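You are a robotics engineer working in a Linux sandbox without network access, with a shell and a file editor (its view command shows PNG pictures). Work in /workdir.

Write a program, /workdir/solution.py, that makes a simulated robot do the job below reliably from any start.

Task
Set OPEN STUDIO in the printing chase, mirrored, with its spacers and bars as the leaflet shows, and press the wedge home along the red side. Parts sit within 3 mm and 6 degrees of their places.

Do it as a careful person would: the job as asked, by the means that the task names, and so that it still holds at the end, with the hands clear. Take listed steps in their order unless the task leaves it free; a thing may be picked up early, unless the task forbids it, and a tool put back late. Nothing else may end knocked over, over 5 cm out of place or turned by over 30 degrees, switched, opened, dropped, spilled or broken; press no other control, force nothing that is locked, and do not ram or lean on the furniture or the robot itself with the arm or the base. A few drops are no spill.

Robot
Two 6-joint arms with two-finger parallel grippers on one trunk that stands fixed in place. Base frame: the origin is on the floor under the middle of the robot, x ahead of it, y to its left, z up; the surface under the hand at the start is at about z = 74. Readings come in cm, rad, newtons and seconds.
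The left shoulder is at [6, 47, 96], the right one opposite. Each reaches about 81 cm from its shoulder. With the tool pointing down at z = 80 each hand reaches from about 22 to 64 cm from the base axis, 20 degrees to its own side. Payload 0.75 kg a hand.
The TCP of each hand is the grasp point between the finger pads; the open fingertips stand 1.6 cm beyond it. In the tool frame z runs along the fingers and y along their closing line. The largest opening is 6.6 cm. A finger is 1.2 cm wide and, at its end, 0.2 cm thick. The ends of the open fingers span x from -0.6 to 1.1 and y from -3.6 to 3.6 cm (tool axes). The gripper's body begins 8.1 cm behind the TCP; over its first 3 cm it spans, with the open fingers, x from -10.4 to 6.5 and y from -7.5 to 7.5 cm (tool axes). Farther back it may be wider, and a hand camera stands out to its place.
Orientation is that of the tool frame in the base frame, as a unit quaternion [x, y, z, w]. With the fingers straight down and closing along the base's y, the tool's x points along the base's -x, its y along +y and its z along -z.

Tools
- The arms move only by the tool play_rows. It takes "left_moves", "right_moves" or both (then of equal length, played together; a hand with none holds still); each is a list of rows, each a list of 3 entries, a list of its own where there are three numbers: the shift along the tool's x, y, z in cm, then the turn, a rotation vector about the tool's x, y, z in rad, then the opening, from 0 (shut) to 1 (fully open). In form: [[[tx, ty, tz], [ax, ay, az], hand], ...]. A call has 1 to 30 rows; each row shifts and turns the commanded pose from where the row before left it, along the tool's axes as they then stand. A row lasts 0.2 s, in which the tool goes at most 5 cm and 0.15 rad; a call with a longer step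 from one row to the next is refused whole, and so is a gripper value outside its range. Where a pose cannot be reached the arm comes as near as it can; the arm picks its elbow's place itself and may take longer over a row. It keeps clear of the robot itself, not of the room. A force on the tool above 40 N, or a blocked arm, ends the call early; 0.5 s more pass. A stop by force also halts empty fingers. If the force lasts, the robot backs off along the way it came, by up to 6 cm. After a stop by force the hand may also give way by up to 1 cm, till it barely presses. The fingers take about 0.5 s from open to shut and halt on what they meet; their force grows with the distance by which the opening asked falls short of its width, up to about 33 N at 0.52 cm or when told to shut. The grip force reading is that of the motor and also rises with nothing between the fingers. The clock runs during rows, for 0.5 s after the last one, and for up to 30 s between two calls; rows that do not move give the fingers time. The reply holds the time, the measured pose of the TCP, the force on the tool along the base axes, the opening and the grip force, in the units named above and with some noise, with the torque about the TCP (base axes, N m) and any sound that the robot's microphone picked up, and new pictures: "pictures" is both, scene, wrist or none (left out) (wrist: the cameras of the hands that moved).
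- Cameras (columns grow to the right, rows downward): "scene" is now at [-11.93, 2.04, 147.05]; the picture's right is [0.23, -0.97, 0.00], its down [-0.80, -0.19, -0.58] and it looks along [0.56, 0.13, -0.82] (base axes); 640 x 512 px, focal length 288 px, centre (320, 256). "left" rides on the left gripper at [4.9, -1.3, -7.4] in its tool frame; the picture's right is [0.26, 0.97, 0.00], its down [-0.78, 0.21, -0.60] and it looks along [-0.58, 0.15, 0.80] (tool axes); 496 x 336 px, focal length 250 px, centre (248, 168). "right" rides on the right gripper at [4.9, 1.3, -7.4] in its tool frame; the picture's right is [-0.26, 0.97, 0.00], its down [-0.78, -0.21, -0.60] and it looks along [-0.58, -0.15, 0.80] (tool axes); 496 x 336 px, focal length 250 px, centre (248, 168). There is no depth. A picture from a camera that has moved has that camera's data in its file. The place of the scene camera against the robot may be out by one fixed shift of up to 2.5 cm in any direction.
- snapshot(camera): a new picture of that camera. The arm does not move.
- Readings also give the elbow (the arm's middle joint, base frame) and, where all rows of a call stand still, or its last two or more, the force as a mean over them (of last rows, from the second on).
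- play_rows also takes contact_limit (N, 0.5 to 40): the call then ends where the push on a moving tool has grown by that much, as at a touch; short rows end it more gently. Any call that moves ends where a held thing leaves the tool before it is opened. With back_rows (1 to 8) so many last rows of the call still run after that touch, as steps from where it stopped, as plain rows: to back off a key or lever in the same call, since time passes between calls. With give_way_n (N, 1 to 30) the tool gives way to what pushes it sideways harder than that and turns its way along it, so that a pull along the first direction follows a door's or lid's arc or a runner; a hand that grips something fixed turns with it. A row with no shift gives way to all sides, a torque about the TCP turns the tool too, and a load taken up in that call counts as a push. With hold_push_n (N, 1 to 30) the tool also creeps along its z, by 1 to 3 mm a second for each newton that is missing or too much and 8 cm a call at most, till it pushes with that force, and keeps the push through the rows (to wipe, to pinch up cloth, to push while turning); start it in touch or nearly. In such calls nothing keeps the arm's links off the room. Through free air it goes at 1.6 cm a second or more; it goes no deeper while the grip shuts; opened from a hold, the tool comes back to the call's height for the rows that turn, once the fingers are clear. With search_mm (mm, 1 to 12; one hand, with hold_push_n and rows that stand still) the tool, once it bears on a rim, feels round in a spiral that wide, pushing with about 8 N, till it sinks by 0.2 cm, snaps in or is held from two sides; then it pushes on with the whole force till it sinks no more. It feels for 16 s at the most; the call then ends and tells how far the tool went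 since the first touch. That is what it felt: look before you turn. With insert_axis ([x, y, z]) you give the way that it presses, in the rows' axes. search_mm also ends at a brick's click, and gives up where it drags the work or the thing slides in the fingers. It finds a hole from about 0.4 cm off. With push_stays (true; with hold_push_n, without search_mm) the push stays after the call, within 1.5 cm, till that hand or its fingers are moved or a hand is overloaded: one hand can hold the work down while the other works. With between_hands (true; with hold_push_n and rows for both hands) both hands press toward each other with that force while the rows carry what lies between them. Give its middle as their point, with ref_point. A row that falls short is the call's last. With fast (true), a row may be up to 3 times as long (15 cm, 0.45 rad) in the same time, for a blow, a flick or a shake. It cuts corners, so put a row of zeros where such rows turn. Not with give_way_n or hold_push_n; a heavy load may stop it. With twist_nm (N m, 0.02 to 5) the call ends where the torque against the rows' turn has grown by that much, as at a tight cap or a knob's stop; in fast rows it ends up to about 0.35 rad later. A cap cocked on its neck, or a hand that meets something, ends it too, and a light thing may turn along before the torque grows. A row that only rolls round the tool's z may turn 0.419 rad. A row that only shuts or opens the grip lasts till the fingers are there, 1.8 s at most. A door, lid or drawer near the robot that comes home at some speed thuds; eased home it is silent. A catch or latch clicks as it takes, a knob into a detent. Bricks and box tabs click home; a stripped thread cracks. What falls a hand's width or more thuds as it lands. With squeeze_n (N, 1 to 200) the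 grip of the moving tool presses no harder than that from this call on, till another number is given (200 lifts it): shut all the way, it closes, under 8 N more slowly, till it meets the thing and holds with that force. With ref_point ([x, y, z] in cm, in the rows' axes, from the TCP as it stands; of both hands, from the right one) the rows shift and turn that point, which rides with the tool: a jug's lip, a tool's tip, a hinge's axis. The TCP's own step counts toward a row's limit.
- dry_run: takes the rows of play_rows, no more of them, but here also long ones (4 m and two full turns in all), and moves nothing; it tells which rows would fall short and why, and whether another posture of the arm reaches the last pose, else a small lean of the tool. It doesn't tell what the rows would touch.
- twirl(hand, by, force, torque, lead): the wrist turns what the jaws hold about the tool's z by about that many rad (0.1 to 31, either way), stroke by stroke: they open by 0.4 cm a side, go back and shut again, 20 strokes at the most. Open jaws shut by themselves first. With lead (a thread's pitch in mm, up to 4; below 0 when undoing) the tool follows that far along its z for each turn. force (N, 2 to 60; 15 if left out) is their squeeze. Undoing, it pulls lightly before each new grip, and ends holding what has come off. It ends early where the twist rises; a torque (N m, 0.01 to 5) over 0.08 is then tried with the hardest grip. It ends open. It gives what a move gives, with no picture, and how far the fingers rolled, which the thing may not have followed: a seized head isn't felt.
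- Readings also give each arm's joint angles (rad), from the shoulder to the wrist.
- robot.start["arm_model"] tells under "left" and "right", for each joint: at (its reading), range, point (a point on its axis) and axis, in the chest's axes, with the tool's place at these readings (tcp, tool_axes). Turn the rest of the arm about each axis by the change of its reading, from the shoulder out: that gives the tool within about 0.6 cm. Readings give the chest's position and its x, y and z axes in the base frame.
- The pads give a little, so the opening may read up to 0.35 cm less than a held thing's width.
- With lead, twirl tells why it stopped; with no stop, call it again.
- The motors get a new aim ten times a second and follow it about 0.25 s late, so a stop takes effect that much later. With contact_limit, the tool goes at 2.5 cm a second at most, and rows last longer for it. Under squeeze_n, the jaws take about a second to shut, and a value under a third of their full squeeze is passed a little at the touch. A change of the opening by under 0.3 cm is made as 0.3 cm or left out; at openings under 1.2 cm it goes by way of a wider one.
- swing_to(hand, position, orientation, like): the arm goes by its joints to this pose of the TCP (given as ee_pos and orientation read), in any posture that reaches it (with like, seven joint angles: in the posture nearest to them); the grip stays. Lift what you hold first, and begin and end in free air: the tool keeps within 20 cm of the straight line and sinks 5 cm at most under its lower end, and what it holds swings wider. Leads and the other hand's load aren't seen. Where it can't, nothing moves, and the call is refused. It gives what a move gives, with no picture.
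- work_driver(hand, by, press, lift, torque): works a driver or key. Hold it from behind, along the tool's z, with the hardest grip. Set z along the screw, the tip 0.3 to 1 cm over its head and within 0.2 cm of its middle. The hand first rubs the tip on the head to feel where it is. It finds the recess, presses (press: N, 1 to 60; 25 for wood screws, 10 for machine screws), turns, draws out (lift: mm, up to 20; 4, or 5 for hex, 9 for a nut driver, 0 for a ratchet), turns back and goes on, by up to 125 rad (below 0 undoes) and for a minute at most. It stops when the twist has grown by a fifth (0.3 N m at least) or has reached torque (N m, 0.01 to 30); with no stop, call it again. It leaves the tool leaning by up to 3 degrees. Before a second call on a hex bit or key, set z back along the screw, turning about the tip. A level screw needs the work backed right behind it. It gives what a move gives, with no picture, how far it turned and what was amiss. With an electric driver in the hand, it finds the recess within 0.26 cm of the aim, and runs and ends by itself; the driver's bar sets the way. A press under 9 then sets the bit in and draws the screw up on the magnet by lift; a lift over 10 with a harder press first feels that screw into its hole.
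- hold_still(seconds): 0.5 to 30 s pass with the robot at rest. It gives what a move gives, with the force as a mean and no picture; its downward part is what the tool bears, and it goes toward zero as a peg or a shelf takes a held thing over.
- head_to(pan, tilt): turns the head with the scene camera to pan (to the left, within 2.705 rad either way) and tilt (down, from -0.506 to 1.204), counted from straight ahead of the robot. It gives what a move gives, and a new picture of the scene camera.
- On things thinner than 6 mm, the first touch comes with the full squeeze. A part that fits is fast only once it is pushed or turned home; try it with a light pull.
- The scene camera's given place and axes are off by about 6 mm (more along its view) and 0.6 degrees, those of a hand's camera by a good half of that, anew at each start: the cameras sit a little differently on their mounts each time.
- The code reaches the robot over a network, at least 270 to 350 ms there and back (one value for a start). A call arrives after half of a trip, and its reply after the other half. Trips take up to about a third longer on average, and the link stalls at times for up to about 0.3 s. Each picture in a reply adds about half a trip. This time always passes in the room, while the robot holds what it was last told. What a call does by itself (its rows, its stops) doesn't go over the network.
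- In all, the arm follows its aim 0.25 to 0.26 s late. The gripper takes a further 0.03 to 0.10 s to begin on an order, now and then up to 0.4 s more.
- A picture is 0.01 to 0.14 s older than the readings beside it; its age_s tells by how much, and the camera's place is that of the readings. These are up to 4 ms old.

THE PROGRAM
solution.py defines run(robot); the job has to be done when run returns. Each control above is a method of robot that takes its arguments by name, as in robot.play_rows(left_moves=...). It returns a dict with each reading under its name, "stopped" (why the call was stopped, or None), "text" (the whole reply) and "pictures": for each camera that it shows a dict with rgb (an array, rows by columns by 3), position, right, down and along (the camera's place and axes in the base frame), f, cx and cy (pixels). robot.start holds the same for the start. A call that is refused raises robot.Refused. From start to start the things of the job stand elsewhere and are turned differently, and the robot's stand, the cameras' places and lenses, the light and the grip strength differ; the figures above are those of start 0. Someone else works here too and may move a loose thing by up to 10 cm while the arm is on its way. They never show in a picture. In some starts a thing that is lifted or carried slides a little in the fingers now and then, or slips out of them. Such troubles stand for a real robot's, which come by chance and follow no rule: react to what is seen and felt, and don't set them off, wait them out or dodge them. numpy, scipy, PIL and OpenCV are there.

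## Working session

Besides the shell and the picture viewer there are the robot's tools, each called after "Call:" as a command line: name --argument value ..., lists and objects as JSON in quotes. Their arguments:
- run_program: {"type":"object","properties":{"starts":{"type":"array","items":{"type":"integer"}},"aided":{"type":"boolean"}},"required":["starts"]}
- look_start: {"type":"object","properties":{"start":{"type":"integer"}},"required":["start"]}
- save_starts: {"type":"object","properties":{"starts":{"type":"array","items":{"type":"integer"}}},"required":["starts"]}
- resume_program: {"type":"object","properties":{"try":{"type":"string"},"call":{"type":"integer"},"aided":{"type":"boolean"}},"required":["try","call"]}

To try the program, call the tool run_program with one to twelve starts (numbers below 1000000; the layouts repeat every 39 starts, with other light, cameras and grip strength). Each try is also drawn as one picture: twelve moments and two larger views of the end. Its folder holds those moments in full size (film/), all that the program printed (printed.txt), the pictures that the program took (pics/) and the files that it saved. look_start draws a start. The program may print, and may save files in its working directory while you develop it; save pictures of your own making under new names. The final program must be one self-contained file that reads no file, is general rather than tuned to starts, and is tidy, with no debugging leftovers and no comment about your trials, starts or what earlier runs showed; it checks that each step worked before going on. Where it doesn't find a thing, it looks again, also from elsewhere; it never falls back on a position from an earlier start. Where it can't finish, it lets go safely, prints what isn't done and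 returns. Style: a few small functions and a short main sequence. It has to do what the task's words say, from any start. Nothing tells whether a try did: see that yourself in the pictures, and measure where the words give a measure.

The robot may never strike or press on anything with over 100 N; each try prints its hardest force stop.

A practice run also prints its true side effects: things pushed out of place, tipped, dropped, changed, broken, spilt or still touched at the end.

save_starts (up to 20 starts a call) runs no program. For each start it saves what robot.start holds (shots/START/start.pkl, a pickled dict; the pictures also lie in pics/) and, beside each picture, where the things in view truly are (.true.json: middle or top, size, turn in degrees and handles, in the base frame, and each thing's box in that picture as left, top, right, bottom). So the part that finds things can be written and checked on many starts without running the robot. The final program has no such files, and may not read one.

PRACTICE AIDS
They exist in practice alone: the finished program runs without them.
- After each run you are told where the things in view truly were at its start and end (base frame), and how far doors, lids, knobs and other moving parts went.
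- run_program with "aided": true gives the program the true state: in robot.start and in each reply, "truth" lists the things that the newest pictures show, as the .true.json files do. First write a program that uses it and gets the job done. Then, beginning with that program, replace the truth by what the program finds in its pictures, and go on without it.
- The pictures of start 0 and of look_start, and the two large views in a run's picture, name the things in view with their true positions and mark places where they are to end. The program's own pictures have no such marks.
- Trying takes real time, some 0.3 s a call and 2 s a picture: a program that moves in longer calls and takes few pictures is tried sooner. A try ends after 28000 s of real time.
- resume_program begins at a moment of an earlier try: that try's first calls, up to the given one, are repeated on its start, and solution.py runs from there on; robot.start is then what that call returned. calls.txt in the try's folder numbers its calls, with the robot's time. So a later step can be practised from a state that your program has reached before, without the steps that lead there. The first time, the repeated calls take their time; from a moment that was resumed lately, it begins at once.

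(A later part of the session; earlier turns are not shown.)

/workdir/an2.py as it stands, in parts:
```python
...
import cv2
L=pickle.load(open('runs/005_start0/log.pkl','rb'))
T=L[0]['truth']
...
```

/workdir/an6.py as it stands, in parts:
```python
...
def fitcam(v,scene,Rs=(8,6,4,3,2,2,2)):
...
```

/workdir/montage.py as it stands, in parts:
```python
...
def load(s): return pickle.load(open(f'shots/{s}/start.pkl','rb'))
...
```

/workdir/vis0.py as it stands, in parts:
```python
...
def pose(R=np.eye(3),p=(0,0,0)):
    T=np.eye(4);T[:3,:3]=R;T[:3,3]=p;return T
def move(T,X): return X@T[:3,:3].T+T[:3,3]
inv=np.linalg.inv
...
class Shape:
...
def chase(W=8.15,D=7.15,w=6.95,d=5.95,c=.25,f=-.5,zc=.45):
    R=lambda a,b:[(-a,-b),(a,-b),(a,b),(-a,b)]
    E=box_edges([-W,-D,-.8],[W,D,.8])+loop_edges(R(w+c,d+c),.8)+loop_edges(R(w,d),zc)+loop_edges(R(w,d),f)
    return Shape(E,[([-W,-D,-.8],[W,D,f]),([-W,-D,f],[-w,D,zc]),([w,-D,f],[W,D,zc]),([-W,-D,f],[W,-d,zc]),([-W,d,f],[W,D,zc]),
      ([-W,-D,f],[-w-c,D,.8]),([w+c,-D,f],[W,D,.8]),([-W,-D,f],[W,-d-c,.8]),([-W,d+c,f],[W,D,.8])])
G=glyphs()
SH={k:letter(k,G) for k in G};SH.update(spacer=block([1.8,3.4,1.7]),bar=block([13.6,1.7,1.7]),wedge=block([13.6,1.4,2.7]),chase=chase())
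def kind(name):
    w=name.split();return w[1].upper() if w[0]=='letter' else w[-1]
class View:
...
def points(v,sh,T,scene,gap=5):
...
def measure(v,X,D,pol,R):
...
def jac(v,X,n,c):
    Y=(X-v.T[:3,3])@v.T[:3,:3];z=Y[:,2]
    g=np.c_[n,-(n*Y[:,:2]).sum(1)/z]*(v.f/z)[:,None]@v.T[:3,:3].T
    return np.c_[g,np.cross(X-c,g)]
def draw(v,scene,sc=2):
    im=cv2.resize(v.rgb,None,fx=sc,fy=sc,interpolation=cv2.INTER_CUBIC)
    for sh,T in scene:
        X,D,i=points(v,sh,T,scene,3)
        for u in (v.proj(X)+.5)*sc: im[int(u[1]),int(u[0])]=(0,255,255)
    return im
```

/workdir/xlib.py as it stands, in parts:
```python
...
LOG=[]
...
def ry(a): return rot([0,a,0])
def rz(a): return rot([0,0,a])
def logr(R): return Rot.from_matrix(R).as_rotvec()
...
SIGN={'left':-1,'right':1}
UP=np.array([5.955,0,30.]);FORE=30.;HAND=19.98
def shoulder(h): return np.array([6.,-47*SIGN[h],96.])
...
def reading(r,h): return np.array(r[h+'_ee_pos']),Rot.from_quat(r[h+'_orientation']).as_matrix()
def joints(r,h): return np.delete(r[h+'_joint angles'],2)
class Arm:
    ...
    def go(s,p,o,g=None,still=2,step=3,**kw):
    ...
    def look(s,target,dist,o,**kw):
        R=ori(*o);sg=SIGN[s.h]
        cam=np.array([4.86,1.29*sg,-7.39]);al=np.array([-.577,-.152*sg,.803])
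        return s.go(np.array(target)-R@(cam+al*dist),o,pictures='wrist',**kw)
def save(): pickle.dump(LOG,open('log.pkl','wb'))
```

```bash
cd /workdir; (python3 an6.py 006_start0 006_start5 > o1.txt &  python3 an6.py 006_start24 > o2.txt; wait); cat > an7.py <<'E'
from vis0 import *
import pickle,sys
from xlib import *
from scipy.optimize import least_squares
np.set_printoptions(precision=2,suppress=True,linewidth=200)
def frames(h,q):
    s=SIGN[h];p=shoulder(h);out=[];R=rz(s*q[0]);out.append((p,s*R[:,2]));out.append((p,R[:,1]));R=R@ry(q[1]);p=p+R@UP;out.append((p,R[:,1]))
    R=R@ry(q[2]);p=p+FORE*R[:,2];out.append((p,s*R[:,2]));R=R@rz(s*q[3]);out.append((p,R[:,1]));R=R@ry(q[4]);out.append((p,s*R[:,2]))
    return out,p+HAND*R[:,2]
def basis(h,q,R,model):
    F,t=frames(h,q);B=[]
    Jq=[np.r_[np.cross(a,t-p),a] for p,a in F]
    if 'q' in model: B+=Jq
    if 'm' in model: B+=[np.r_[R[:,i],0,0,0] for i in range(3)]+[np.r_[0,0,0,R[:,i]] for i in range(3)]
    if 'b' in model: B+=list(np.eye(6))
    if 'g' in model:
        w=F[3][0];e=F[2][0];s=F[0][0]
        ms=[(s*.4+e*.6,.8,1),((e+w)/2,.9,2),(w*.6+t*.4,.9,4)]
        for j in (1,2,3,4):
            tau=sum(m*np.cross(c-F[j][0],[0,0,-1])@F[j][1] for c,m,k in ms if k>=j)/50
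            B.append(Jq[j]*tau)
    if 's' in model: B+=[J*x for J,x in zip(Jq,q)]
    if 'h' in model: B+=[J*f(x) for J,x in zip(Jq,q) for f in (np.sin,np.cos)]
    return np.array(B).T
def data(run,h):
    L=pickle.load(open(f'runs/{run}/log.pkl','rb'));o=[]
    for i,hh,s,n,T in pickle.load(open(f'runs/{run}/cams.pkl','rb')):
        if hh!=h or s<(.65 if h=='left' else .5) or n<250: continue
        r=L[i];E=T@inv(View(r['pictures'][h]).T);p,R=reading(r,h)
        o.append((joints(r,h),R,np.r_[move(E,p)-p,logr(E[:3,:3])]))
    return o
if __name__=='__main__':
  for run in ['006_start0','006_start5','006_start24']:
    for h in ['left','right']:
        D=data(run,h);W=np.array([1,1,1,15,15,15])
        y=np.concatenate([e*W for q,R,e in D])
        for model in ['m','mb','qm','qmb','qmg','qms','qmgb','qmh']:
            A=np.vstack([basis(h,q,R,model)*W[:,None] for q,R,e in D])
            r=least_squares(lambda x:np.r_[A@x-y,x*.03],np.zeros(A.shape[1]),loss='soft_l1',f_scale=.05);e=r.fun[:len(y)].reshape(-1,6)/W
            print(run,h,len(D),model,'%.3f cm %.2f deg'%(np.median(np.linalg.norm(e[:,:3],axis=1)),np.degrees(np.median(np.linalg.norm(e[:,3:],axis=1)))),*([np.degrees(r.x[:6]),r.x[6:9],np.degrees(r.x[9:])] if model=='qmg' else []))
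E
python3 an7.py
```

```text
006_start0 left 25 m 0.186 cm 0.79 deg
006_start0 left 25 mb 0.171 cm 0.58 deg
006_start0 left 25 qm 0.127 cm 0.31 deg
006_start0 left 25 qmb 0.071 cm 0.22 deg
006_start0 left 25 qmg 0.099 cm 0.34 deg [-0.09 -1.    0.86  0.44 -0.83 35.77] [-0.03 -0.2   0.05] [-0.3   0.2  32.75  0.34 -0.28  0.81 -1.28]
006_start0 left 25 qms 0.090 cm 0.30 deg
006_start0 left 25 qmgb 0.073 cm 0.20 deg
006_start0 left 25 qmh 0.085 cm 0.30 deg
006_start0 right 18 m 0.220 cm 1.88 deg
006_start0 right 18 mb 0.211 cm 0.59 deg
006_start0 right 18 qm 0.163 cm 0.55 deg
006_start0 right 18 qmb 0.148 cm 0.53 deg
006_start0 right 18 qmg 0.146 cm 0.55 deg [ -0.54  -0.13  -0.9    1.97  -0.62 -20.79] [-0.34  0.36 -0.5 ] [ 0.17 -0.68 21.71  0.04  1.85 -0.75 -6.3 ]
006_start0 right 18 qms 0.145 cm 0.60 deg
006_start0 right 18 qmgb 0.136 cm 0.49 deg
006_start0 right 18 qmh 0.139 cm 0.55 deg
006_start5 left 24 m 0.288 cm 0.83 deg
006_start5 left 24 mb 0.169 cm 0.53 deg
006_start5 left 24 qm 0.138 cm 0.35 deg
006_start5 left 24 qmb 0.078 cm 0.31 deg
006_start5 left 24 qmg 0.109 cm 0.35 deg [ 0.53 -0.15 -0.44 -0.59 -1.   35.42] [-0.21 -0.08  0.12] [ 0.05  0.22 37.38  0.01  1.08  1.95 -1.61]
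006_start5 left 24 qms 0.098 cm 0.31 deg
006_start5 left 24 qmgb 0.082 cm 0.32 deg
006_start5 left 24 qmh 0.089 cm 0.30 deg
006_start5 right 15 m 0.369 cm 1.02 deg
006_start5 right 15 mb 0.263 cm 0.60 deg
006_start5 right 15 qm 0.132 cm 0.34 deg
006_start5 right 15 qmb 0.102 cm 0.31 deg
006_start5 right 15 qmg 0.106 cm 0.37 deg [ 0.82 -0.78  0.61 -1.65 -1.2   2.32] [-0.21 -0.18  0.25] [ 0.12 -0.03  1.16  0.3  -0.19  0.82 -0.7 ]
006_start5 right 15 qms 0.114 cm 0.36 deg
006_start5 right 15 qmgb 0.100 cm 0.29 deg
006_start5 right 15 qmh 0.107 cm 0.33 deg
006_start24 left 22 m 0.385 cm 3.73 deg
006_start24 left 22 mb 0.387 cm 1.32 deg
006_start24 left 22 qm 0.253 cm 0.27 deg
006_start24 left 22 qmb 0.088 cm 0.26 deg
006_start24 left 22 qmg 0.226 cm 0.26 deg [ 1.05  1.77 -1.58 -3.8   2.29 20.1 ] [ 0.08 -0.33 -0.24] [ 0.07  0.25 20.3  -0.21 -0.48 -3.19 -1.29]
006_start24 left 22 qms 0.133 cm 0.30 deg
006_start24 left 22 qmgb 0.085 cm 0.21 deg
006_start24 left 22 qmh 0.130 cm 0.31 deg
006_start24 right 22 m 0.421 cm 2.02 deg
006_start24 right 22 mb 0.346 cm 0.79 deg
006_start24 right 22 qm 0.217 cm 0.48 deg
006_start24 right 22 qmb 0.121 cm 0.52 deg
006_start24 right 22 qmg 0.164 cm 0.51 deg [ 0.08  1.94 -0.96 -1.44  2.6   9.95] [ 0.13 -0.13 -0.59] [ -0.19   0.18 -11.55  -0.29  -1.45  -5.16  -3.01]
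006_start24 right 22 qms 0.154 cm 0.48 deg
006_start24 right 22 qmgb 0.119 cm 0.42 deg
006_start24 right 22 qmh 0.141 cm 0.48 deg
```

```bash
cd /workdir; cat > an8.py <<'E'
from vis0 import *
import vis0
from an6 import *
from collections import defaultdict
def load(runs):
    out=[]
    for run in runs:
        L=pickle.load(open(f'runs/{run}/log.pkl','rb'));T=[t for t in L[0]['truth'] if t['tilt']==0]
        kinds=[kind(t['name']) for t in T];P=[]
        for t,k in zip(T,kinds):
            c=list(t['centre']);c[2]=t['foot_top_z'][0]+t['size'][2]/2;P.append(pose(rz(np.radians(t['yaw'])),c))
        vs=[]
        for i,h,s,n,Tc in pickle.load(open(f'runs/{run}/cams.pkl','rb')):
            if s<(.65 if h=='left' else .5) or n<200 or L[i]['tag'][0]=='sweep': continue
            v=View(L[i]['pictures'][h],6.6,h);v.T=Tc;vs.append(v)
        out.append((kinds,P,vs))
    return out
def adjust(data,SH,its=3):
  for it in range(its):
    for kinds,P,vs in data:
        scene=[(SH[k],T) for k,T in zip(kinds,P)]
        for v in vs: fitcam(v,scene,(2,2))
        for o,(sh,T) in enumerate(scene):
            Hh=np.diag([100,100,1e4]).astype(float);b=np.zeros(3)
            for v in vs:
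                X,D,i=points(v,sh,T,scene)
                if len(X)<10: continue
                u,n,d,q=measure(v,X,D,sh.pol[i],2);J=jac(v,X,n,T[:3,3])[:,[0,1,5]];w=q/(1+(d/.5)**2)
                Hh+=J.T@(J*w[:,None]);b+=J.T@(w*d)
            x=np.linalg.solve(Hh,b);P[o]=pose(rz(x[2])@T[:3,:3],T[:3,3]+[x[0],x[1],0])
def residuals(data,SH,R=2):
    acc=defaultdict(list)
    for kinds,P,vs in data:
        scene=[(SH[k],T) for k,T in zip(kinds,P)]
        for v in vs:
            for k,(sh,T) in zip(kinds,scene):
                X,D,i=points(v,sh,T,scene,3)
                if len(X)<10: continue
                u,n,d,q=measure(v,X,D,sh.pol[i],R);J=jac(v,X,n,T[:3,3])[:,:3]@T[:3,:3]
                for e in set(i): acc[k,e].append(np.c_[J,d,q][i==e])
    res={}
    for (k,e),a in sorted(acc.items()):
        a=np.vstack(a);J,d,q=a[:,:3],a[:,3],a[:,4];x=np.zeros(3)
        for it in range(10):
            w=q/(1+((d-J@x)/.4)**2)**2;x=np.linalg.solve(J.T@(J*w[:,None])+np.eye(3)*20,J.T@(w*d))
        res[k,e]=(x,len(a),np.mean(q*(abs(d-J@x)<.7)))
    return res
if __name__=='__main__':
    data=load(['005_start0','006_start0','006_start5','006_start24']);adjust(data,SH)
    res=residuals(data,SH,3)
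    for (k,e),(x,n,s) in res.items():
        if k in ('chase','wedge','O','spacer','bar') and n>30: print(k,SH[k].A[e],SH[k].B[e],'->',x,n,'%.2f'%s)
    kinds,P,vs=data[1];o=kinds.index('chase')
    vs=sorted(vs,key=lambda v:-len(points(v,SH['chase'],P[o],[])[0]))
    cv2.imwrite('v/a.png',np.hstack([draw(v,[(SH[k],T) for k,T in zip(kinds,P)]) for v in vs[:2]])[:,:,::-1])
E
time python3 an8.py
```

```text
O [-1.35 -1.7  -1.15] [ 1.35 -1.7  -1.15] -> [-0.  0.  0.] 617 0.95
O [-1.35 -1.7   0.97] [ 1.35 -1.7   0.97] -> [ 0.   -0.   -0.05] 923 0.62
O [-1.35  1.7  -1.15] [ 1.35  1.7  -1.15] -> [ 0.   -0.01 -0.  ] 179 0.79
O [-1.35  1.7   0.97] [1.35 1.7  0.97] -> [-0.    0.01 -0.02] 931 0.65
O [-1.35 -1.7  -1.15] [-1.35  1.7  -1.15] -> [-0.01 -0.    0.02] 432 0.91
O [ 1.35 -1.7  -1.15] [ 1.35  1.7  -1.15] -> [-0.01  0.   -0.01] 540 0.88
O [-1.35 -1.7   0.97] [-1.35  1.7   0.97] -> [-0.   -0.   -0.05] 1210 0.51
O [ 1.35 -1.7   0.97] [1.35 1.7  0.97] -> [-0.01  0.   -0.05] 1260 0.56
O [-1.35 -1.7  -1.15] [-1.35 -1.7   0.97] -> [ 0.01  0.01 -0.  ] 338 0.88
O [-1.35  1.7  -1.15] [-1.35  1.7   0.97] -> [ 0.01 -0.02 -0.  ] 187 0.84
O [ 1.35 -1.7  -1.15] [ 1.35 -1.7   0.97] -> [-0.02  0.01 -0.  ] 307 0.73
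O [ 1.35  1.7  -1.15] [1.35 1.7  0.97] -> [-0.01 -0.02  0.  ] 247 0.84
O [-0.84 -1.59  1.15] [ 0.84 -1.59  1.15] -> [0.   0.03 0.01] 535 0.98
O [ 0.84 -1.59  1.15] [ 1.29 -1.14  1.15] -> [-0.    0.    0.01] 151 1.00
O [ 1.29 -1.14  1.15] [1.29 1.14 1.15] -> [-0.02  0.    0.  ] 816 0.99
O [1.29 1.14 1.15] [0.84 1.59 1.15] -> [-0.   -0.    0.01] 154 0.99
O [0.84 1.59 1.15] [-0.84  1.59  1.15] -> [-0.   -0.02  0.  ] 538 0.99
O [-0.84  1.59  1.15] [-1.29  1.14  1.15] -> [ 0. -0.  0.] 146 1.00
O [-1.29  1.14  1.15] [-1.29 -1.14  1.15] -> [ 0.02 -0.   -0.  ] 771 1.00
O [-1.29 -1.14  1.15] [-0.84 -1.59  1.15] -> [ 0.  0. -0.] 148 0.97
O [-0.63 -0.97  1.15] [-0.63  0.97  1.15] -> [-0.   -0.    0.01] 660 0.99
O [-0.63  0.97  1.15] [0.63 0.97 1.15] -> [-0.   -0.03  0.01] 389 0.96
O [0.63 0.97 1.15] [ 0.63 -0.97  1.15] -> [ 0.    0.   -0.01] 674 0.99
O [ 0.63 -0.97  1.15] [-0.63 -0.97  1.15] -> [-0.    0.04  0.02] 383 1.00
bar [-6.8  -0.85 -0.85] [ 6.8  -0.85 -0.85] -> [-0.   -0.    0.06] 3297 0.92
bar [-6.8  -0.85  0.85] [ 6.8  -0.85  0.85] -> [ 0.    0.01 -0.02] 3971 1.00
bar [-6.8   0.85 -0.85] [ 6.8   0.85 -0.85] -> [ 0.   -0.01 -0.12] 178 0.84
bar [-6.8   0.85  0.85] [6.8  0.85 0.85] -> [-0.   -0.01 -0.  ] 3606 0.95
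bar [-6.8  -0.85 -0.85] [-6.8   0.85 -0.85] -> [-0.01  0.    0.01] 105 0.88
bar [ 6.8  -0.85 -0.85] [ 6.8   0.85 -0.85] -> [ 0.   -0.    0.02] 82 0.87
bar [-6.8  -0.85  0.85] [-6.8   0.85  0.85] -> [-0.01 -0.   -0.02] 373 0.64
bar [ 6.8  -0.85  0.85] [6.8  0.85 0.85] -> [ 0.02  0.   -0.01] 240 0.82
bar [-6.8  -0.85 -0.85] [-6.8  -0.85  0.85] -> [ 0.    0.03 -0.  ] 269 0.63
bar [-6.8   0.85 -0.85] [-6.8   0.85  0.85] -> [0. 0. 0.] 84 0.68
bar [ 6.8  -0.85 -0.85] [ 6.8  -0.85  0.85] -> [-0.03  0.01  0.  ] 154 0.82
bar [ 6.8   0.85 -0.85] [6.8  0.85 0.85] -> [-0.02  0.   -0.  ] 44 0.87
chase [-8.15 -7.15 -0.8 ] [ 8.15 -7.15 -0.8 ] -> [-0.    0.01 -0.  ] 1372 0.75
chase [-8.15 -7.15  0.8 ] [ 8.15 -7.15  0.8 ] -> [-0.   -0.02 -0.03] 2215 0.70
chase [-8.15  7.15 -0.8 ] [ 8.15  7.15 -0.8 ] -> [ 0.  0. -0.] 36 0.92
chase [-8.15  7.15  0.8 ] [8.15 7.15 0.8 ] -> [ 0.    0.02 -0.07] 1973 0.83
chase [-8.15 -7.15 -0.8 ] [-8.15  7.15 -0.8 ] -> [0.01 0.   0.01] 1706 0.63
chase [ 8.15 -7.15 -0.8 ] [ 8.15  7.15 -0.8 ] -> [0.01 0.   0.02] 1519 0.75
chase [-8.15 -7.15  0.8 ] [-8.15  7.15  0.8 ] -> [-0.01  0.   -0.02] 2452 0.79
chase [ 8.15 -7.15  0.8 ] [8.15 7.15 0.8 ] -> [ 0.01  0.   -0.04] 2344 0.58
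chase [-8.15 -7.15 -0.8 ] [-8.15 -7.15  0.8 ] -> [ 0.   -0.02 -0.  ] 123 0.62
chase [-8.15  7.15 -0.8 ] [-8.15  7.15  0.8 ] -> [ 0.   -0.02 -0.  ] 77 0.95
chase [ 8.15 -7.15 -0.8 ] [ 8.15 -7.15  0.8 ] -> [ 0.01 -0.02 -0.  ] 100 0.66
chase [ 8.15  7.15 -0.8 ] [8.15 7.15 0.8 ] -> [-0.02  0.04 -0.  ] 89 0.52
chase [-7.2 -6.2  0.8] [ 7.2 -6.2  0.8] -> [-0.    0.12 -0.09] 1967 0.56
chase [ 7.2 -6.2  0.8] [7.2 6.2 0.8] -> [-0.09  0.   -0.09] 2071 0.47
chase [7.2 6.2 0.8] [-7.2  6.2  0.8] -> [ 0.   -0.18 -0.04] 1805 0.63
chase [-7.2  6.2  0.8] [-7.2 -6.2  0.8] -> [ 0.14  0.   -0.03] 2079 0.56
chase [-6.95 -5.95  0.45] [ 6.95 -5.95  0.45] -> [-0.    0.01  0.01] 1844 0.68
chase [ 6.95 -5.95  0.45] [6.95 5.95 0.45] -> [ 0.01 -0.    0.07] 1489 0.56
chase [6.95 5.95 0.45] [-6.95  5.95  0.45] -> [ 0.   -0.02  0.07] 1765 0.81
chase [-6.95  5.95  0.45] [-6.95 -5.95  0.45] -> [0.   0.   0.06] 1520 0.58
chase [-6.95 -5.95 -0.5 ] [ 6.95 -5.95 -0.5 ] -> [0.   0.01 0.03] 661 0.92
chase [ 6.95 -5.95 -0.5 ] [ 6.95  5.95 -0.5 ] -> [0.01 0.   0.01] 705 0.75
chase [ 6.95  5.95 -0.5 ] [-6.95  5.95 -0.5 ] -> [-0.   -0.03  0.03] 1702 0.98
chase [-6.95  5.95 -0.5 ] [-6.95 -5.95 -0.5 ] -> [ 0.04 -0.    0.04] 642 0.86
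spacer [-0.9  -1.7  -0.85] [ 0.9  -1.7  -0.85] -> [-0.   -0.01  0.12] 208 0.76
spacer [-0.9  -1.7   0.85] [ 0.9  -1.7   0.85] -> [-0.  0.  0.] 487 0.91
spacer [-0.9   1.7  -0.85] [ 0.9   1.7  -0.85] -> [0.   0.01 0.07] 193 0.64
spacer [-0.9   1.7   0.85] [0.9  1.7  0.85] -> [ 0.   -0.01 -0.  ] 489 0.79
spacer [-0.9  -1.7  -0.85] [-0.9   1.7  -0.85] -> [0.02 0.   0.04] 626 0.51
spacer [ 0.9  -1.7  -0.85] [ 0.9   1.7  -0.85] -> [0.01 0.   0.09] 350 0.60
spacer [-0.9  -1.7   0.85] [-0.9   1.7   0.85] -> [ 0.01 -0.   -0.01] 1049 0.91
spacer [ 0.9  -1.7   0.85] [0.9  1.7  0.85] -> [-0.01 -0.   -0.03] 1047 0.85
spacer [-0.9  -1.7  -0.85] [-0.9  -1.7   0.85] -> [0.01 0.03 0.  ] 182 0.65
spacer [-0.9   1.7  -0.85] [-0.9   1.7   0.85] -> [ 0.03 -0.01  0.  ] 153 0.61
spacer [ 0.9  -1.7  -0.85] [ 0.9  -1.7   0.85] -> [-0.01  0.01  0.  ] 126 0.71
spacer [ 0.9   1.7  -0.85] [0.9  1.7  0.85] -> [-0.03  0.    0.  ] 134 0.61
wedge [-6.8  -0.7  -1.35] [ 6.8  -0.7  -1.35] -> [-0.    0.12 -0.27] 2170 0.22
wedge [-6.8  -0.7   1.35] [ 6.8  -0.7   1.35] -> [-0.    0.   -0.01] 2896 0.98
wedge [-6.8   0.7  -1.35] [ 6.8   0.7  -1.35] -> [-0.   -0.02  0.14] 453 0.32
wedge [-6.8   0.7   1.35] [6.8  0.7  1.35] -> [ 0.   -0.    0.02] 2784 0.97
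wedge [-6.8  -0.7  -1.35] [-6.8   0.7  -1.35] -> [-0.01  0.    0.02] 76 0.79
wedge [ 6.8  -0.7  -1.35] [ 6.8   0.7  -1.35] -> [ 0.01 -0.    0.08] 71 0.75
wedge [-6.8  -0.7   1.35] [-6.8   0.7   1.35] -> [-0.  0.  0.] 228 0.75
wedge [ 6.8  -0.7   1.35] [6.8  0.7  1.35] -> [ 0.01 -0.   -0.  ] 186 0.77
wedge [-6.8  -0.7  -1.35] [-6.8  -0.7   1.35] -> [-0.    0.03 -0.  ] 271 0.65
wedge [-6.8   0.7  -1.35] [-6.8   0.7   1.35] -> [-0.01 -0.02 -0.  ] 121 0.71
wedge [ 6.8  -0.7  -1.35] [ 6.8  -0.7   1.35] -> [-0.02 -0.01  0.  ] 194 0.85
wedge [ 6.8   0.7  -1.35] [6.8  0.7  1.35] -> [ 0.   -0.01  0.  ] 78 0.77
real	0m19.280s
user	0m17.787s
sys	0m0.472s
```

View /workdir/v/a.png

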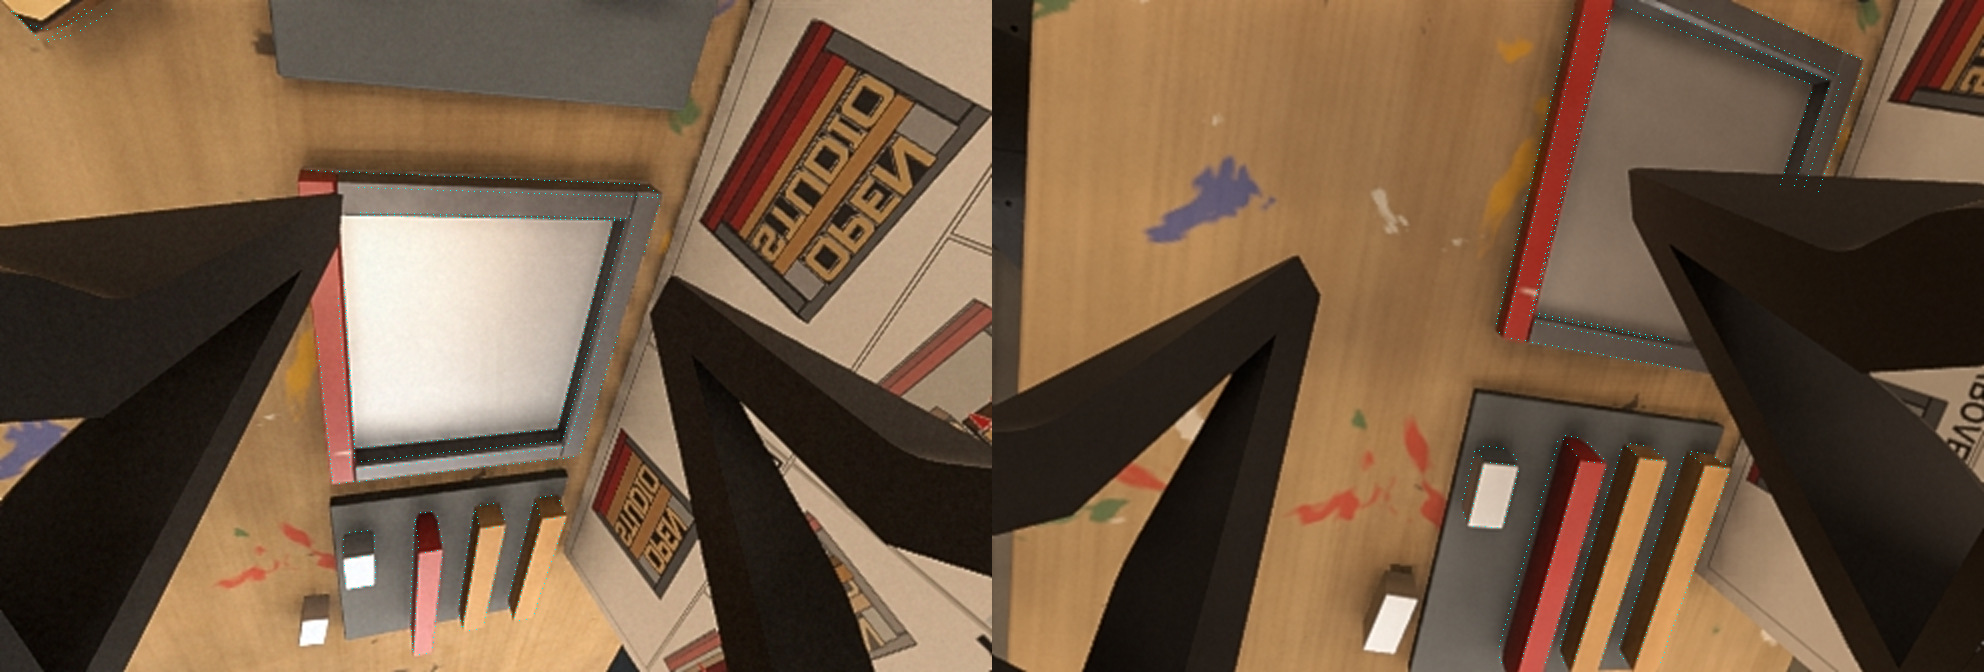

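```bash
cd /workdir; cat > e4.py <<'E'
def run(robot):
    LOG.append(robot.start)
    L=Arm(robot,'left');R=Arm(robot,'right')
    L.go([30,35,100],[0,0,0])
    R.go([40,-30,90],[0,0,0])
    R.look([42.8,-19.7,75],11.5,[0,0,0]); R.go([36,-19,85],[0,0,0])
    R.go([37.5,-18.5,78.5],[0,25,0],pictures='wrist')
    R.go([40,-25,85],[40,0,0])
    R.go([41.5,-23.5,78.5],[70,0,25],pictures='wrist')
    R.go([45,-28,85],[70,0,25])
    R.go([50.5,-26,78.8],[90,0,25],pictures='wrist')
    R.go([54,-26,78.8],[90,0,25],pictures='wrist')
    R.go([45,-26,85],[45,0,0])
    R.go([40,-11,85],[0,0,0])
    R.go([41.5,-11,79],[0,25,0],pictures='wrist')
    R.go([42,-5,85],[0,0,0])
    R.go([46,-2,78.5],[-60,10,15],pictures='wrist')
    R.go([46,-2,82],[30,10,15])
    R.go([46,-2,78.5],[30,10,15],pictures='wrist')
    R.go([40,-12,88],[0,0,0])
    save()
E
cat xlib.py e4.py > solution.py
```

```text
(no output)
```

Call:
run_program --starts '[0]' --aided true

```text
start 0: the program ran to its end; ended at 45 s after 18 calls; force stops 0; side effects: none; picture: runs/007_start0/film.png
truly, at the start (base frame, cm): printing chase middle [52.2, 4.0, 74.8], turned -90.0 degrees; metal spacer middle [46.2, -11.7, 75.6], turned 0.0 degrees; letter o block middle [55.9, 27.0, 76.0], turned -90.0 degrees; letter p block middle [39.8, 17.9, 75.2], turned 123.0 degrees; letter e block middle [55.9, 20.5, 76.0], turned -90.0 degrees; letter n block middle [43.5, 36.7, 75.6], turned 96.0 degrees; metal spacer middle [42.8, -19.7, 74.9], turned 58.0 degrees; spacing bar middle [58.4, -15.7, 75.6], turned -90.0 degrees; letter s block middle [36.4, 30.4, 75.2], turned -32.0 degrees; letter t block middle [66.3, 28.6, 75.2], turned 96.0 degrees; letter u block middle [48.5, 24.2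, 76.0], turned -90.0 degrees; letter d block middle [53.8, 43.2, 75.2], turned 140.0 degrees; letter i block middle [55.9, 23.6, 76.0], turned -90.0 degrees; letter o block middle [48.5, 20.5, 76.0], turned -90.0 degrees; spacing bar middle [54.3, -15.7, 75.6], turned -90.0 degrees; locking wedge middle [50.3, -15.7, 76.1], turned -90.0 degrees
truly, at the end (base frame, cm): printing chase middle [52.2, 4.0, 74.8], turned -90.0 degrees; metal spacer middle [46.2, -11.7, 75.6], turned 0.0 degrees; letter o block middle [55.9, 27.0, 76.0], turned -90.0 degrees; letter p block middle [39.8, 17.9, 75.2], turned 123.0 degrees; letter e block middle [55.9, 20.5, 76.0], turned -90.0 degrees; letter n block middle [43.5, 36.7, 75.6], turned 96.0 degrees; metal spacer middle [42.8, -19.7, 74.9], turned 58.0 degrees; spacing bar middle [58.4, -15.7, 75.6], turned -90.0 degrees; letter s block middle [36.4, 30.4, 75.2], turned -32.0 degrees; letter t block middle [66.3, 28.6, 75.2], turned 96.0 degrees; letter u block middle [48.5, 24.2, 76.0], turned -90.0 degrees; letter d block middle [53.8, 43.2, 75.2], turned 140.0 degrees; letter i block middle [55.9, 23.6, 76.0], turned -90.0 degrees; letter o block middle [48.5, 20.5, 76.0], turned -90.0 degrees; spacing bar middle [54.3, -15.7, 75.6], turned -90.0 degrees; locking wedge middle [50.3, -15.7, 76.1], turned -90.0 degrees
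```

```bash
cd /workdir; cat > an4.py <<'E'
from xlib import *
import cv2
g=lambda x:(255*np.clip(x/220.,0,1)**.7).astype(np.uint8)
L=pickle.load(open('runs/007_start0/log.pkl','rb'))
f=[cv2.resize(g(r['pictures']['right']['rgb'][::-1,::-1][90:300,120:380]),None,fx=1.9,fy=1.9,interpolation=cv2.INTER_CUBIC) for r in L[1:] if r.get('pictures')]
print(len(f))
cv2.imwrite('v/a.png',np.vstack([np.hstack(f[:4]),np.hstack(f[4:])])[:,:,::-1])
E
python3 an4.py
```

```text
8
```

View /workdir/v/a.png

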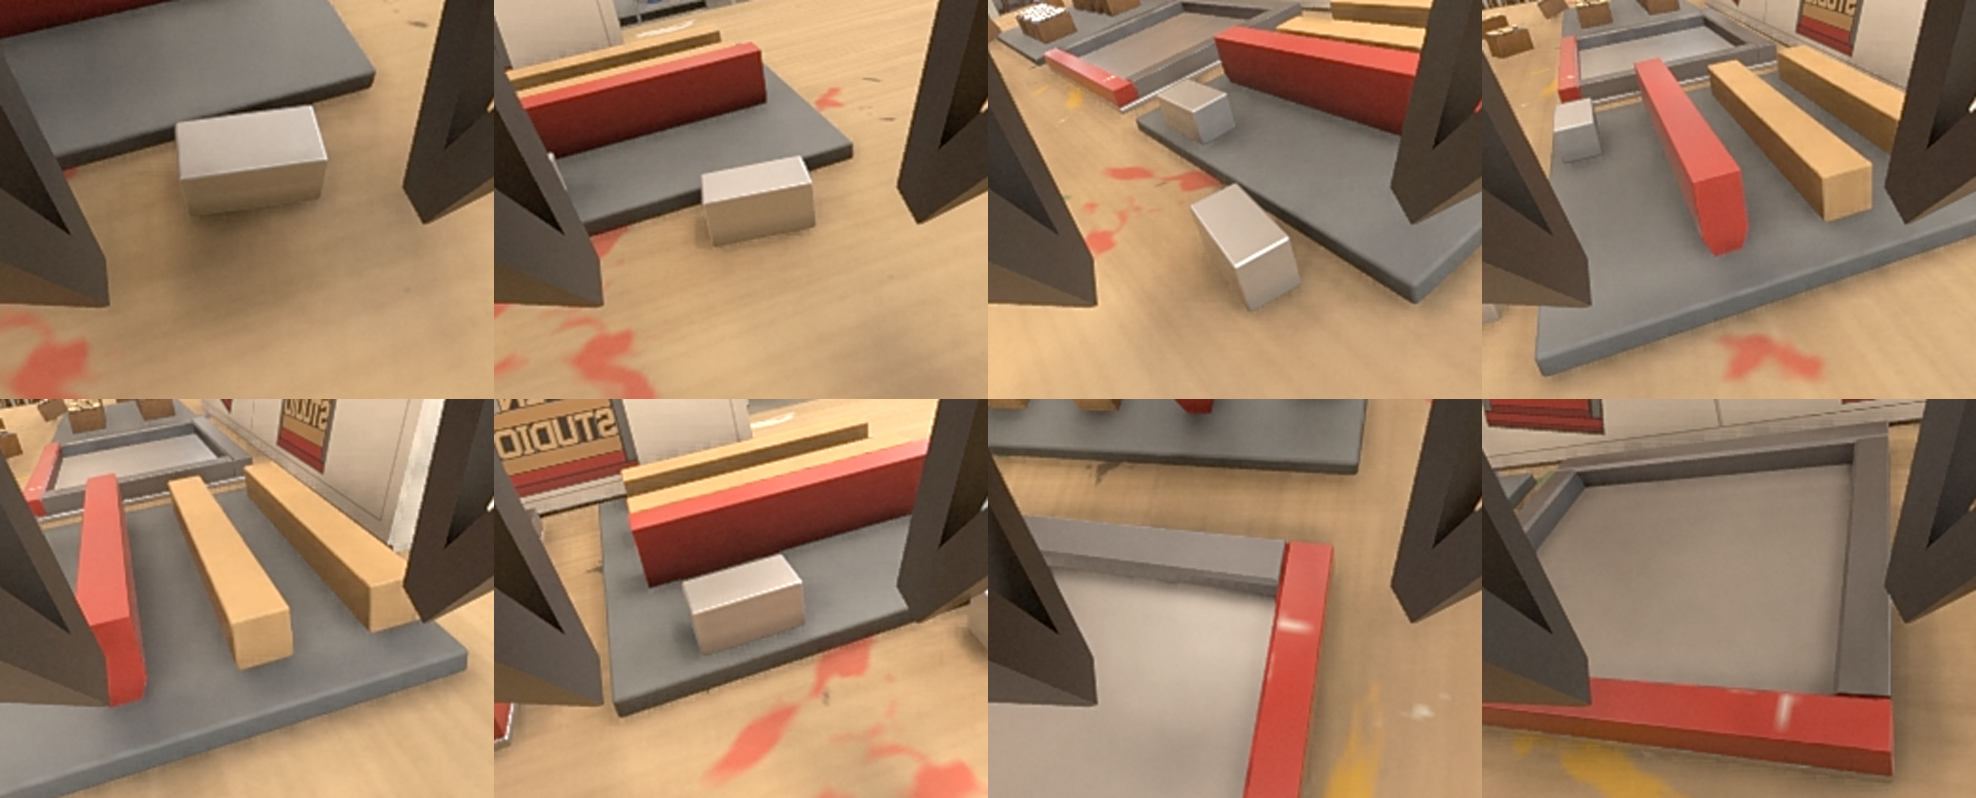

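```bash
cd /workdir
python3 an6.py 007_start0 >/dev/null 2>&1; cat > an9.py <<'E'
from an8 import *
def wedge(t=.2,h=.7):
    P=[(-.7+t,-1.35),(.7-t,-1.35),(.7,-1.35+h),(.7,1.35),(-.7,1.35),(-.7,-1.35+h)];E=[]
    N=[np.array([0,q[1]-p[1],p[0]-q[0]]) for p,q in zip(P,P[1:]+P[:1])]
    for i,(p,q) in enumerate(zip(P,P[1:]+P[:1])):
        E.append(((-6.8,*p),(6.8,*p),N[i-1],N[i],0))
        for s in (-1,1): E.append(((6.8*s,*p),(6.8*s,*q),(s,0,0),N[i],0))
    return Shape(E,[((-6.8,-.5,-1.35),(6.8,.5,1.35)),((-6.8,-.7,-.6),(6.8,.7,1.35))])
SH['wedge']=wedge();SH['chase']=chase(c=.1,zc=.55,f=-.48)
data=load(['005_start0','006_start0','006_start5','006_start24']);adjust(data,SH,2)
res=residuals(data,SH,2)
for (k,e),(x,n,s) in res.items():
    if (k=='chase' and e>=12 or k=='wedge') and n>30: print(k,SH[k].A[e],SH[k].B[e],'->',x,n,'%.2f'%s)
for k in G:
    e=12;out=[]
    for P in G[k]:
        P=np.array(P);lines=[]
        for p,q in zip(P,np.roll(P,-1,0)):
            n=np.array([q[1]-p[1],p[0]-q[0]]);n/=np.linalg.norm(n);x=res.get((k,e),(np.zeros(3),))[0];e+=1
            lines.append((n,n@(p+x[:2])))
        out.append([tuple(np.linalg.solve([a[0],b[0]],[a[1],b[1]]).round(2).tolist()) for a,b in zip(lines[-1:]+lines,lines)])
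    print(k,str(out).replace(' ',''))
    print('   body',[res[k,e][0].round(2).tolist() for e in (6,7)])
E
python3 an9.py
```

```text
chase [-7.05 -6.05  0.8 ] [ 7.05 -6.05  0.8 ] -> [ 0.    0.02 -0.01] 1933 0.82
chase [ 7.05 -6.05  0.8 ] [7.05 6.05 0.8 ] -> [-0.04  0.   -0.02] 2023 0.79
chase [7.05 6.05 0.8 ] [-7.05  6.05  0.8 ] -> [ 0.   -0.04  0.01] 1771 0.66
chase [-7.05  6.05  0.8 ] [-7.05 -6.05  0.8 ] -> [0.02 0.   0.01] 2010 0.81
chase [-6.95 -5.95  0.55] [ 6.95 -5.95  0.55] -> [ 0.    0.03 -0.02] 1639 0.77
chase [ 6.95 -5.95  0.55] [6.95 5.95 0.55] -> [0.01 0.   0.03] 1051 0.58
chase [6.95 5.95 0.55] [-6.95  5.95  0.55] -> [ 0.   -0.01 -0.01] 1762 0.83
chase [-6.95  5.95  0.55] [-6.95 -5.95  0.55] -> [0.01 0.   0.  ] 1118 0.79
chase [-6.95 -5.95 -0.48] [ 6.95 -5.95 -0.48] -> [0.   0.03 0.08] 649 0.88
chase [ 6.95 -5.95 -0.48] [ 6.95  5.95 -0.48] -> [-0.02 -0.    0.05] 674 0.77
chase [ 6.95  5.95 -0.48] [-6.95  5.95 -0.48] -> [-0.   -0.03  0.05] 1691 0.99
chase [-6.95  5.95 -0.48] [-6.95 -5.95 -0.48] -> [ 0.06 -0.    0.06] 650 0.88
wedge [-6.8  -0.5  -1.35] [ 6.8  -0.5  -1.35] -> [-0.    0.01  0.08] 1362 0.90
wedge [-6.8  -0.5  -1.35] [-6.8   0.5  -1.35] -> [-0.02 -0.    0.04] 51 0.80
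wedge [ 6.8  -0.5  -1.35] [ 6.8   0.5  -1.35] -> [ 0.01 -0.    0.07] 46 0.89
wedge [-6.8   0.5  -1.35] [ 6.8   0.5  -1.35] -> [-0.   -0.04  0.02] 44 1.00
wedge [-6.8   0.7  -0.65] [ 6.8   0.7  -0.65] -> [ 0.   -0.01 -0.07] 461 0.74
wedge [-6.8   0.7  -0.65] [-6.8   0.7   1.35] -> [-0.02 -0.03  0.  ] 81 0.75
wedge [ 6.8   0.7  -0.65] [6.8  0.7  1.35] -> [-0.01 -0.01 -0.  ] 58 0.89
wedge [-6.8   0.7   1.35] [6.8  0.7  1.35] -> [-0.   -0.    0.02] 2778 0.97
wedge [-6.8   0.7   1.35] [-6.8  -0.7   1.35] -> [-0.    0.    0.01] 226 0.84
wedge [6.8  0.7  1.35] [ 6.8  -0.7   1.35] -> [ 0.   -0.   -0.01] 189 0.82
wedge [-6.8  -0.7   1.35] [ 6.8  -0.7   1.35] -> [ 0.    0.   -0.01] 2890 0.99
wedge [-6.8  -0.7   1.35] [-6.8  -0.7  -0.65] -> [-0.01  0.02  0.  ] 185 0.81
wedge [ 6.8  -0.7   1.35] [ 6.8  -0.7  -0.65] -> [-0.02 -0.01  0.  ] 130 0.89
wedge [-6.8  -0.7  -0.65] [ 6.8  -0.7  -0.65] -> [-0.    0.02 -0.15] 2215 0.57
O [[(-0.86,-1.56),(0.86,-1.56),(1.26,-1.16),(1.26,1.16),(0.85,1.57),(-0.86,1.57),(-1.27,1.15),(-1.27,-1.15)],[(-0.64,-0.94),(-0.64,0.94),(0.63,0.94),(0.63,-0.94)]]
   body [[-0.0, 0.0, -0.05], [-0.01, -0.0, -0.04]]
D [[(-0.64,-1.56),(1.23,-1.56),(1.23,1.57),(-0.64,1.57),(-1.2,1.01),(-1.2,-1.0)],[(-0.58,-0.93),(-0.58,0.95),(0.6,0.95),(0.6,-0.93)]]
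   body [[-0.01, -0.0, 0.02], [0.01, 0.0, -0.06]]
P [[(0.49,-1.55),(1.11,-1.55),(1.11,1.57),(-0.71,1.57),(-1.11,1.17),(-1.11,-0.02),(-0.7,-0.44),(0.49,-0.44)],[(-0.48,0.2),(-0.48,0.94),(0.48,0.94),(0.48,0.2)]]
   body [[0.01, -0.0, -0.05], [0.02, 0.0, -0.03]]
E [[(-0.95,-1.57),(0.98,-1.57),(0.98,1.57),(-0.95,1.57),(-0.95,0.94),(0.35,0.94),(0.35,0.32),(-0.57,0.32),(-0.57,-0.31),(0.35,-0.31),(0.35,-0.93),(-0.95,-0.93)]]
   body [[0.03, 0.0, -0.07], [-0.01, 0.0, -0.05]]
N [[(-1.32,-1.56),(-0.57,-1.56),(0.69,0.57),(0.69,-1.56),(1.32,-1.56),(1.32,1.57),(0.57,1.57),(-0.68,-0.55),(-0.68,1.57),(-1.32,1.57)]]
   body [[-0.03, 0.0, -0.01], [0.01, -0.0, -0.03]]
S [[(-0.69,-1.57),(0.69,-1.57),(1.02,-1.24),(1.02,-0.64),(0.39,-0.64),(0.39,-0.94),(-0.38,-0.94),(-0.38,-0.32),(0.7,-0.32),(1.02,0.01),(1.02,1.23),(0.7,1.55),(-0.69,1.55),(-1.01,1.23),(-1.01,0.64),(-0.38,0.64),(-0.38,0.93),(0.39,0.93),(0.39,0.31),(-0.69,0.31),(-1.01,-0.01),(-1.01,-1.24)]]
   body [[-0.02, 0.0, 0.02], [0.01, -0.0, -0.05]]
T [[(-0.33,-1.56),(0.32,-1.56),(0.32,0.95),(1.06,0.95),(1.06,1.59),(-1.07,1.59),(-1.07,0.94),(-0.33,0.94)]]
   body [[0.01, 0.0, -0.04], [-0.03, -0.0, -0.06]]
U [[(-0.76,-1.57),(0.76,-1.57),(1.17,-1.16),(1.17,1.56),(0.54,1.56),(0.54,-0.94),(-0.54,-0.94),(-0.54,1.55),(-1.17,1.55),(-1.17,-1.15)]]
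   body [[0.01, 0.0, -0.01], [-0.0, -0.0, 0.02]]
I [[(-0.56,-1.56),(0.57,-1.56),(0.57,-1.1),(0.32,-1.1),(0.32,1.13),(0.57,1.13),(0.57,1.57),(-0.55,1.57),(-0.55,1.13),(-0.31,1.13),(-0.31,-1.1),(-0.56,-1.1)]]
   body [[0.01, 0.0, -0.09], [-0.02, -0.0, -0.03]]
```

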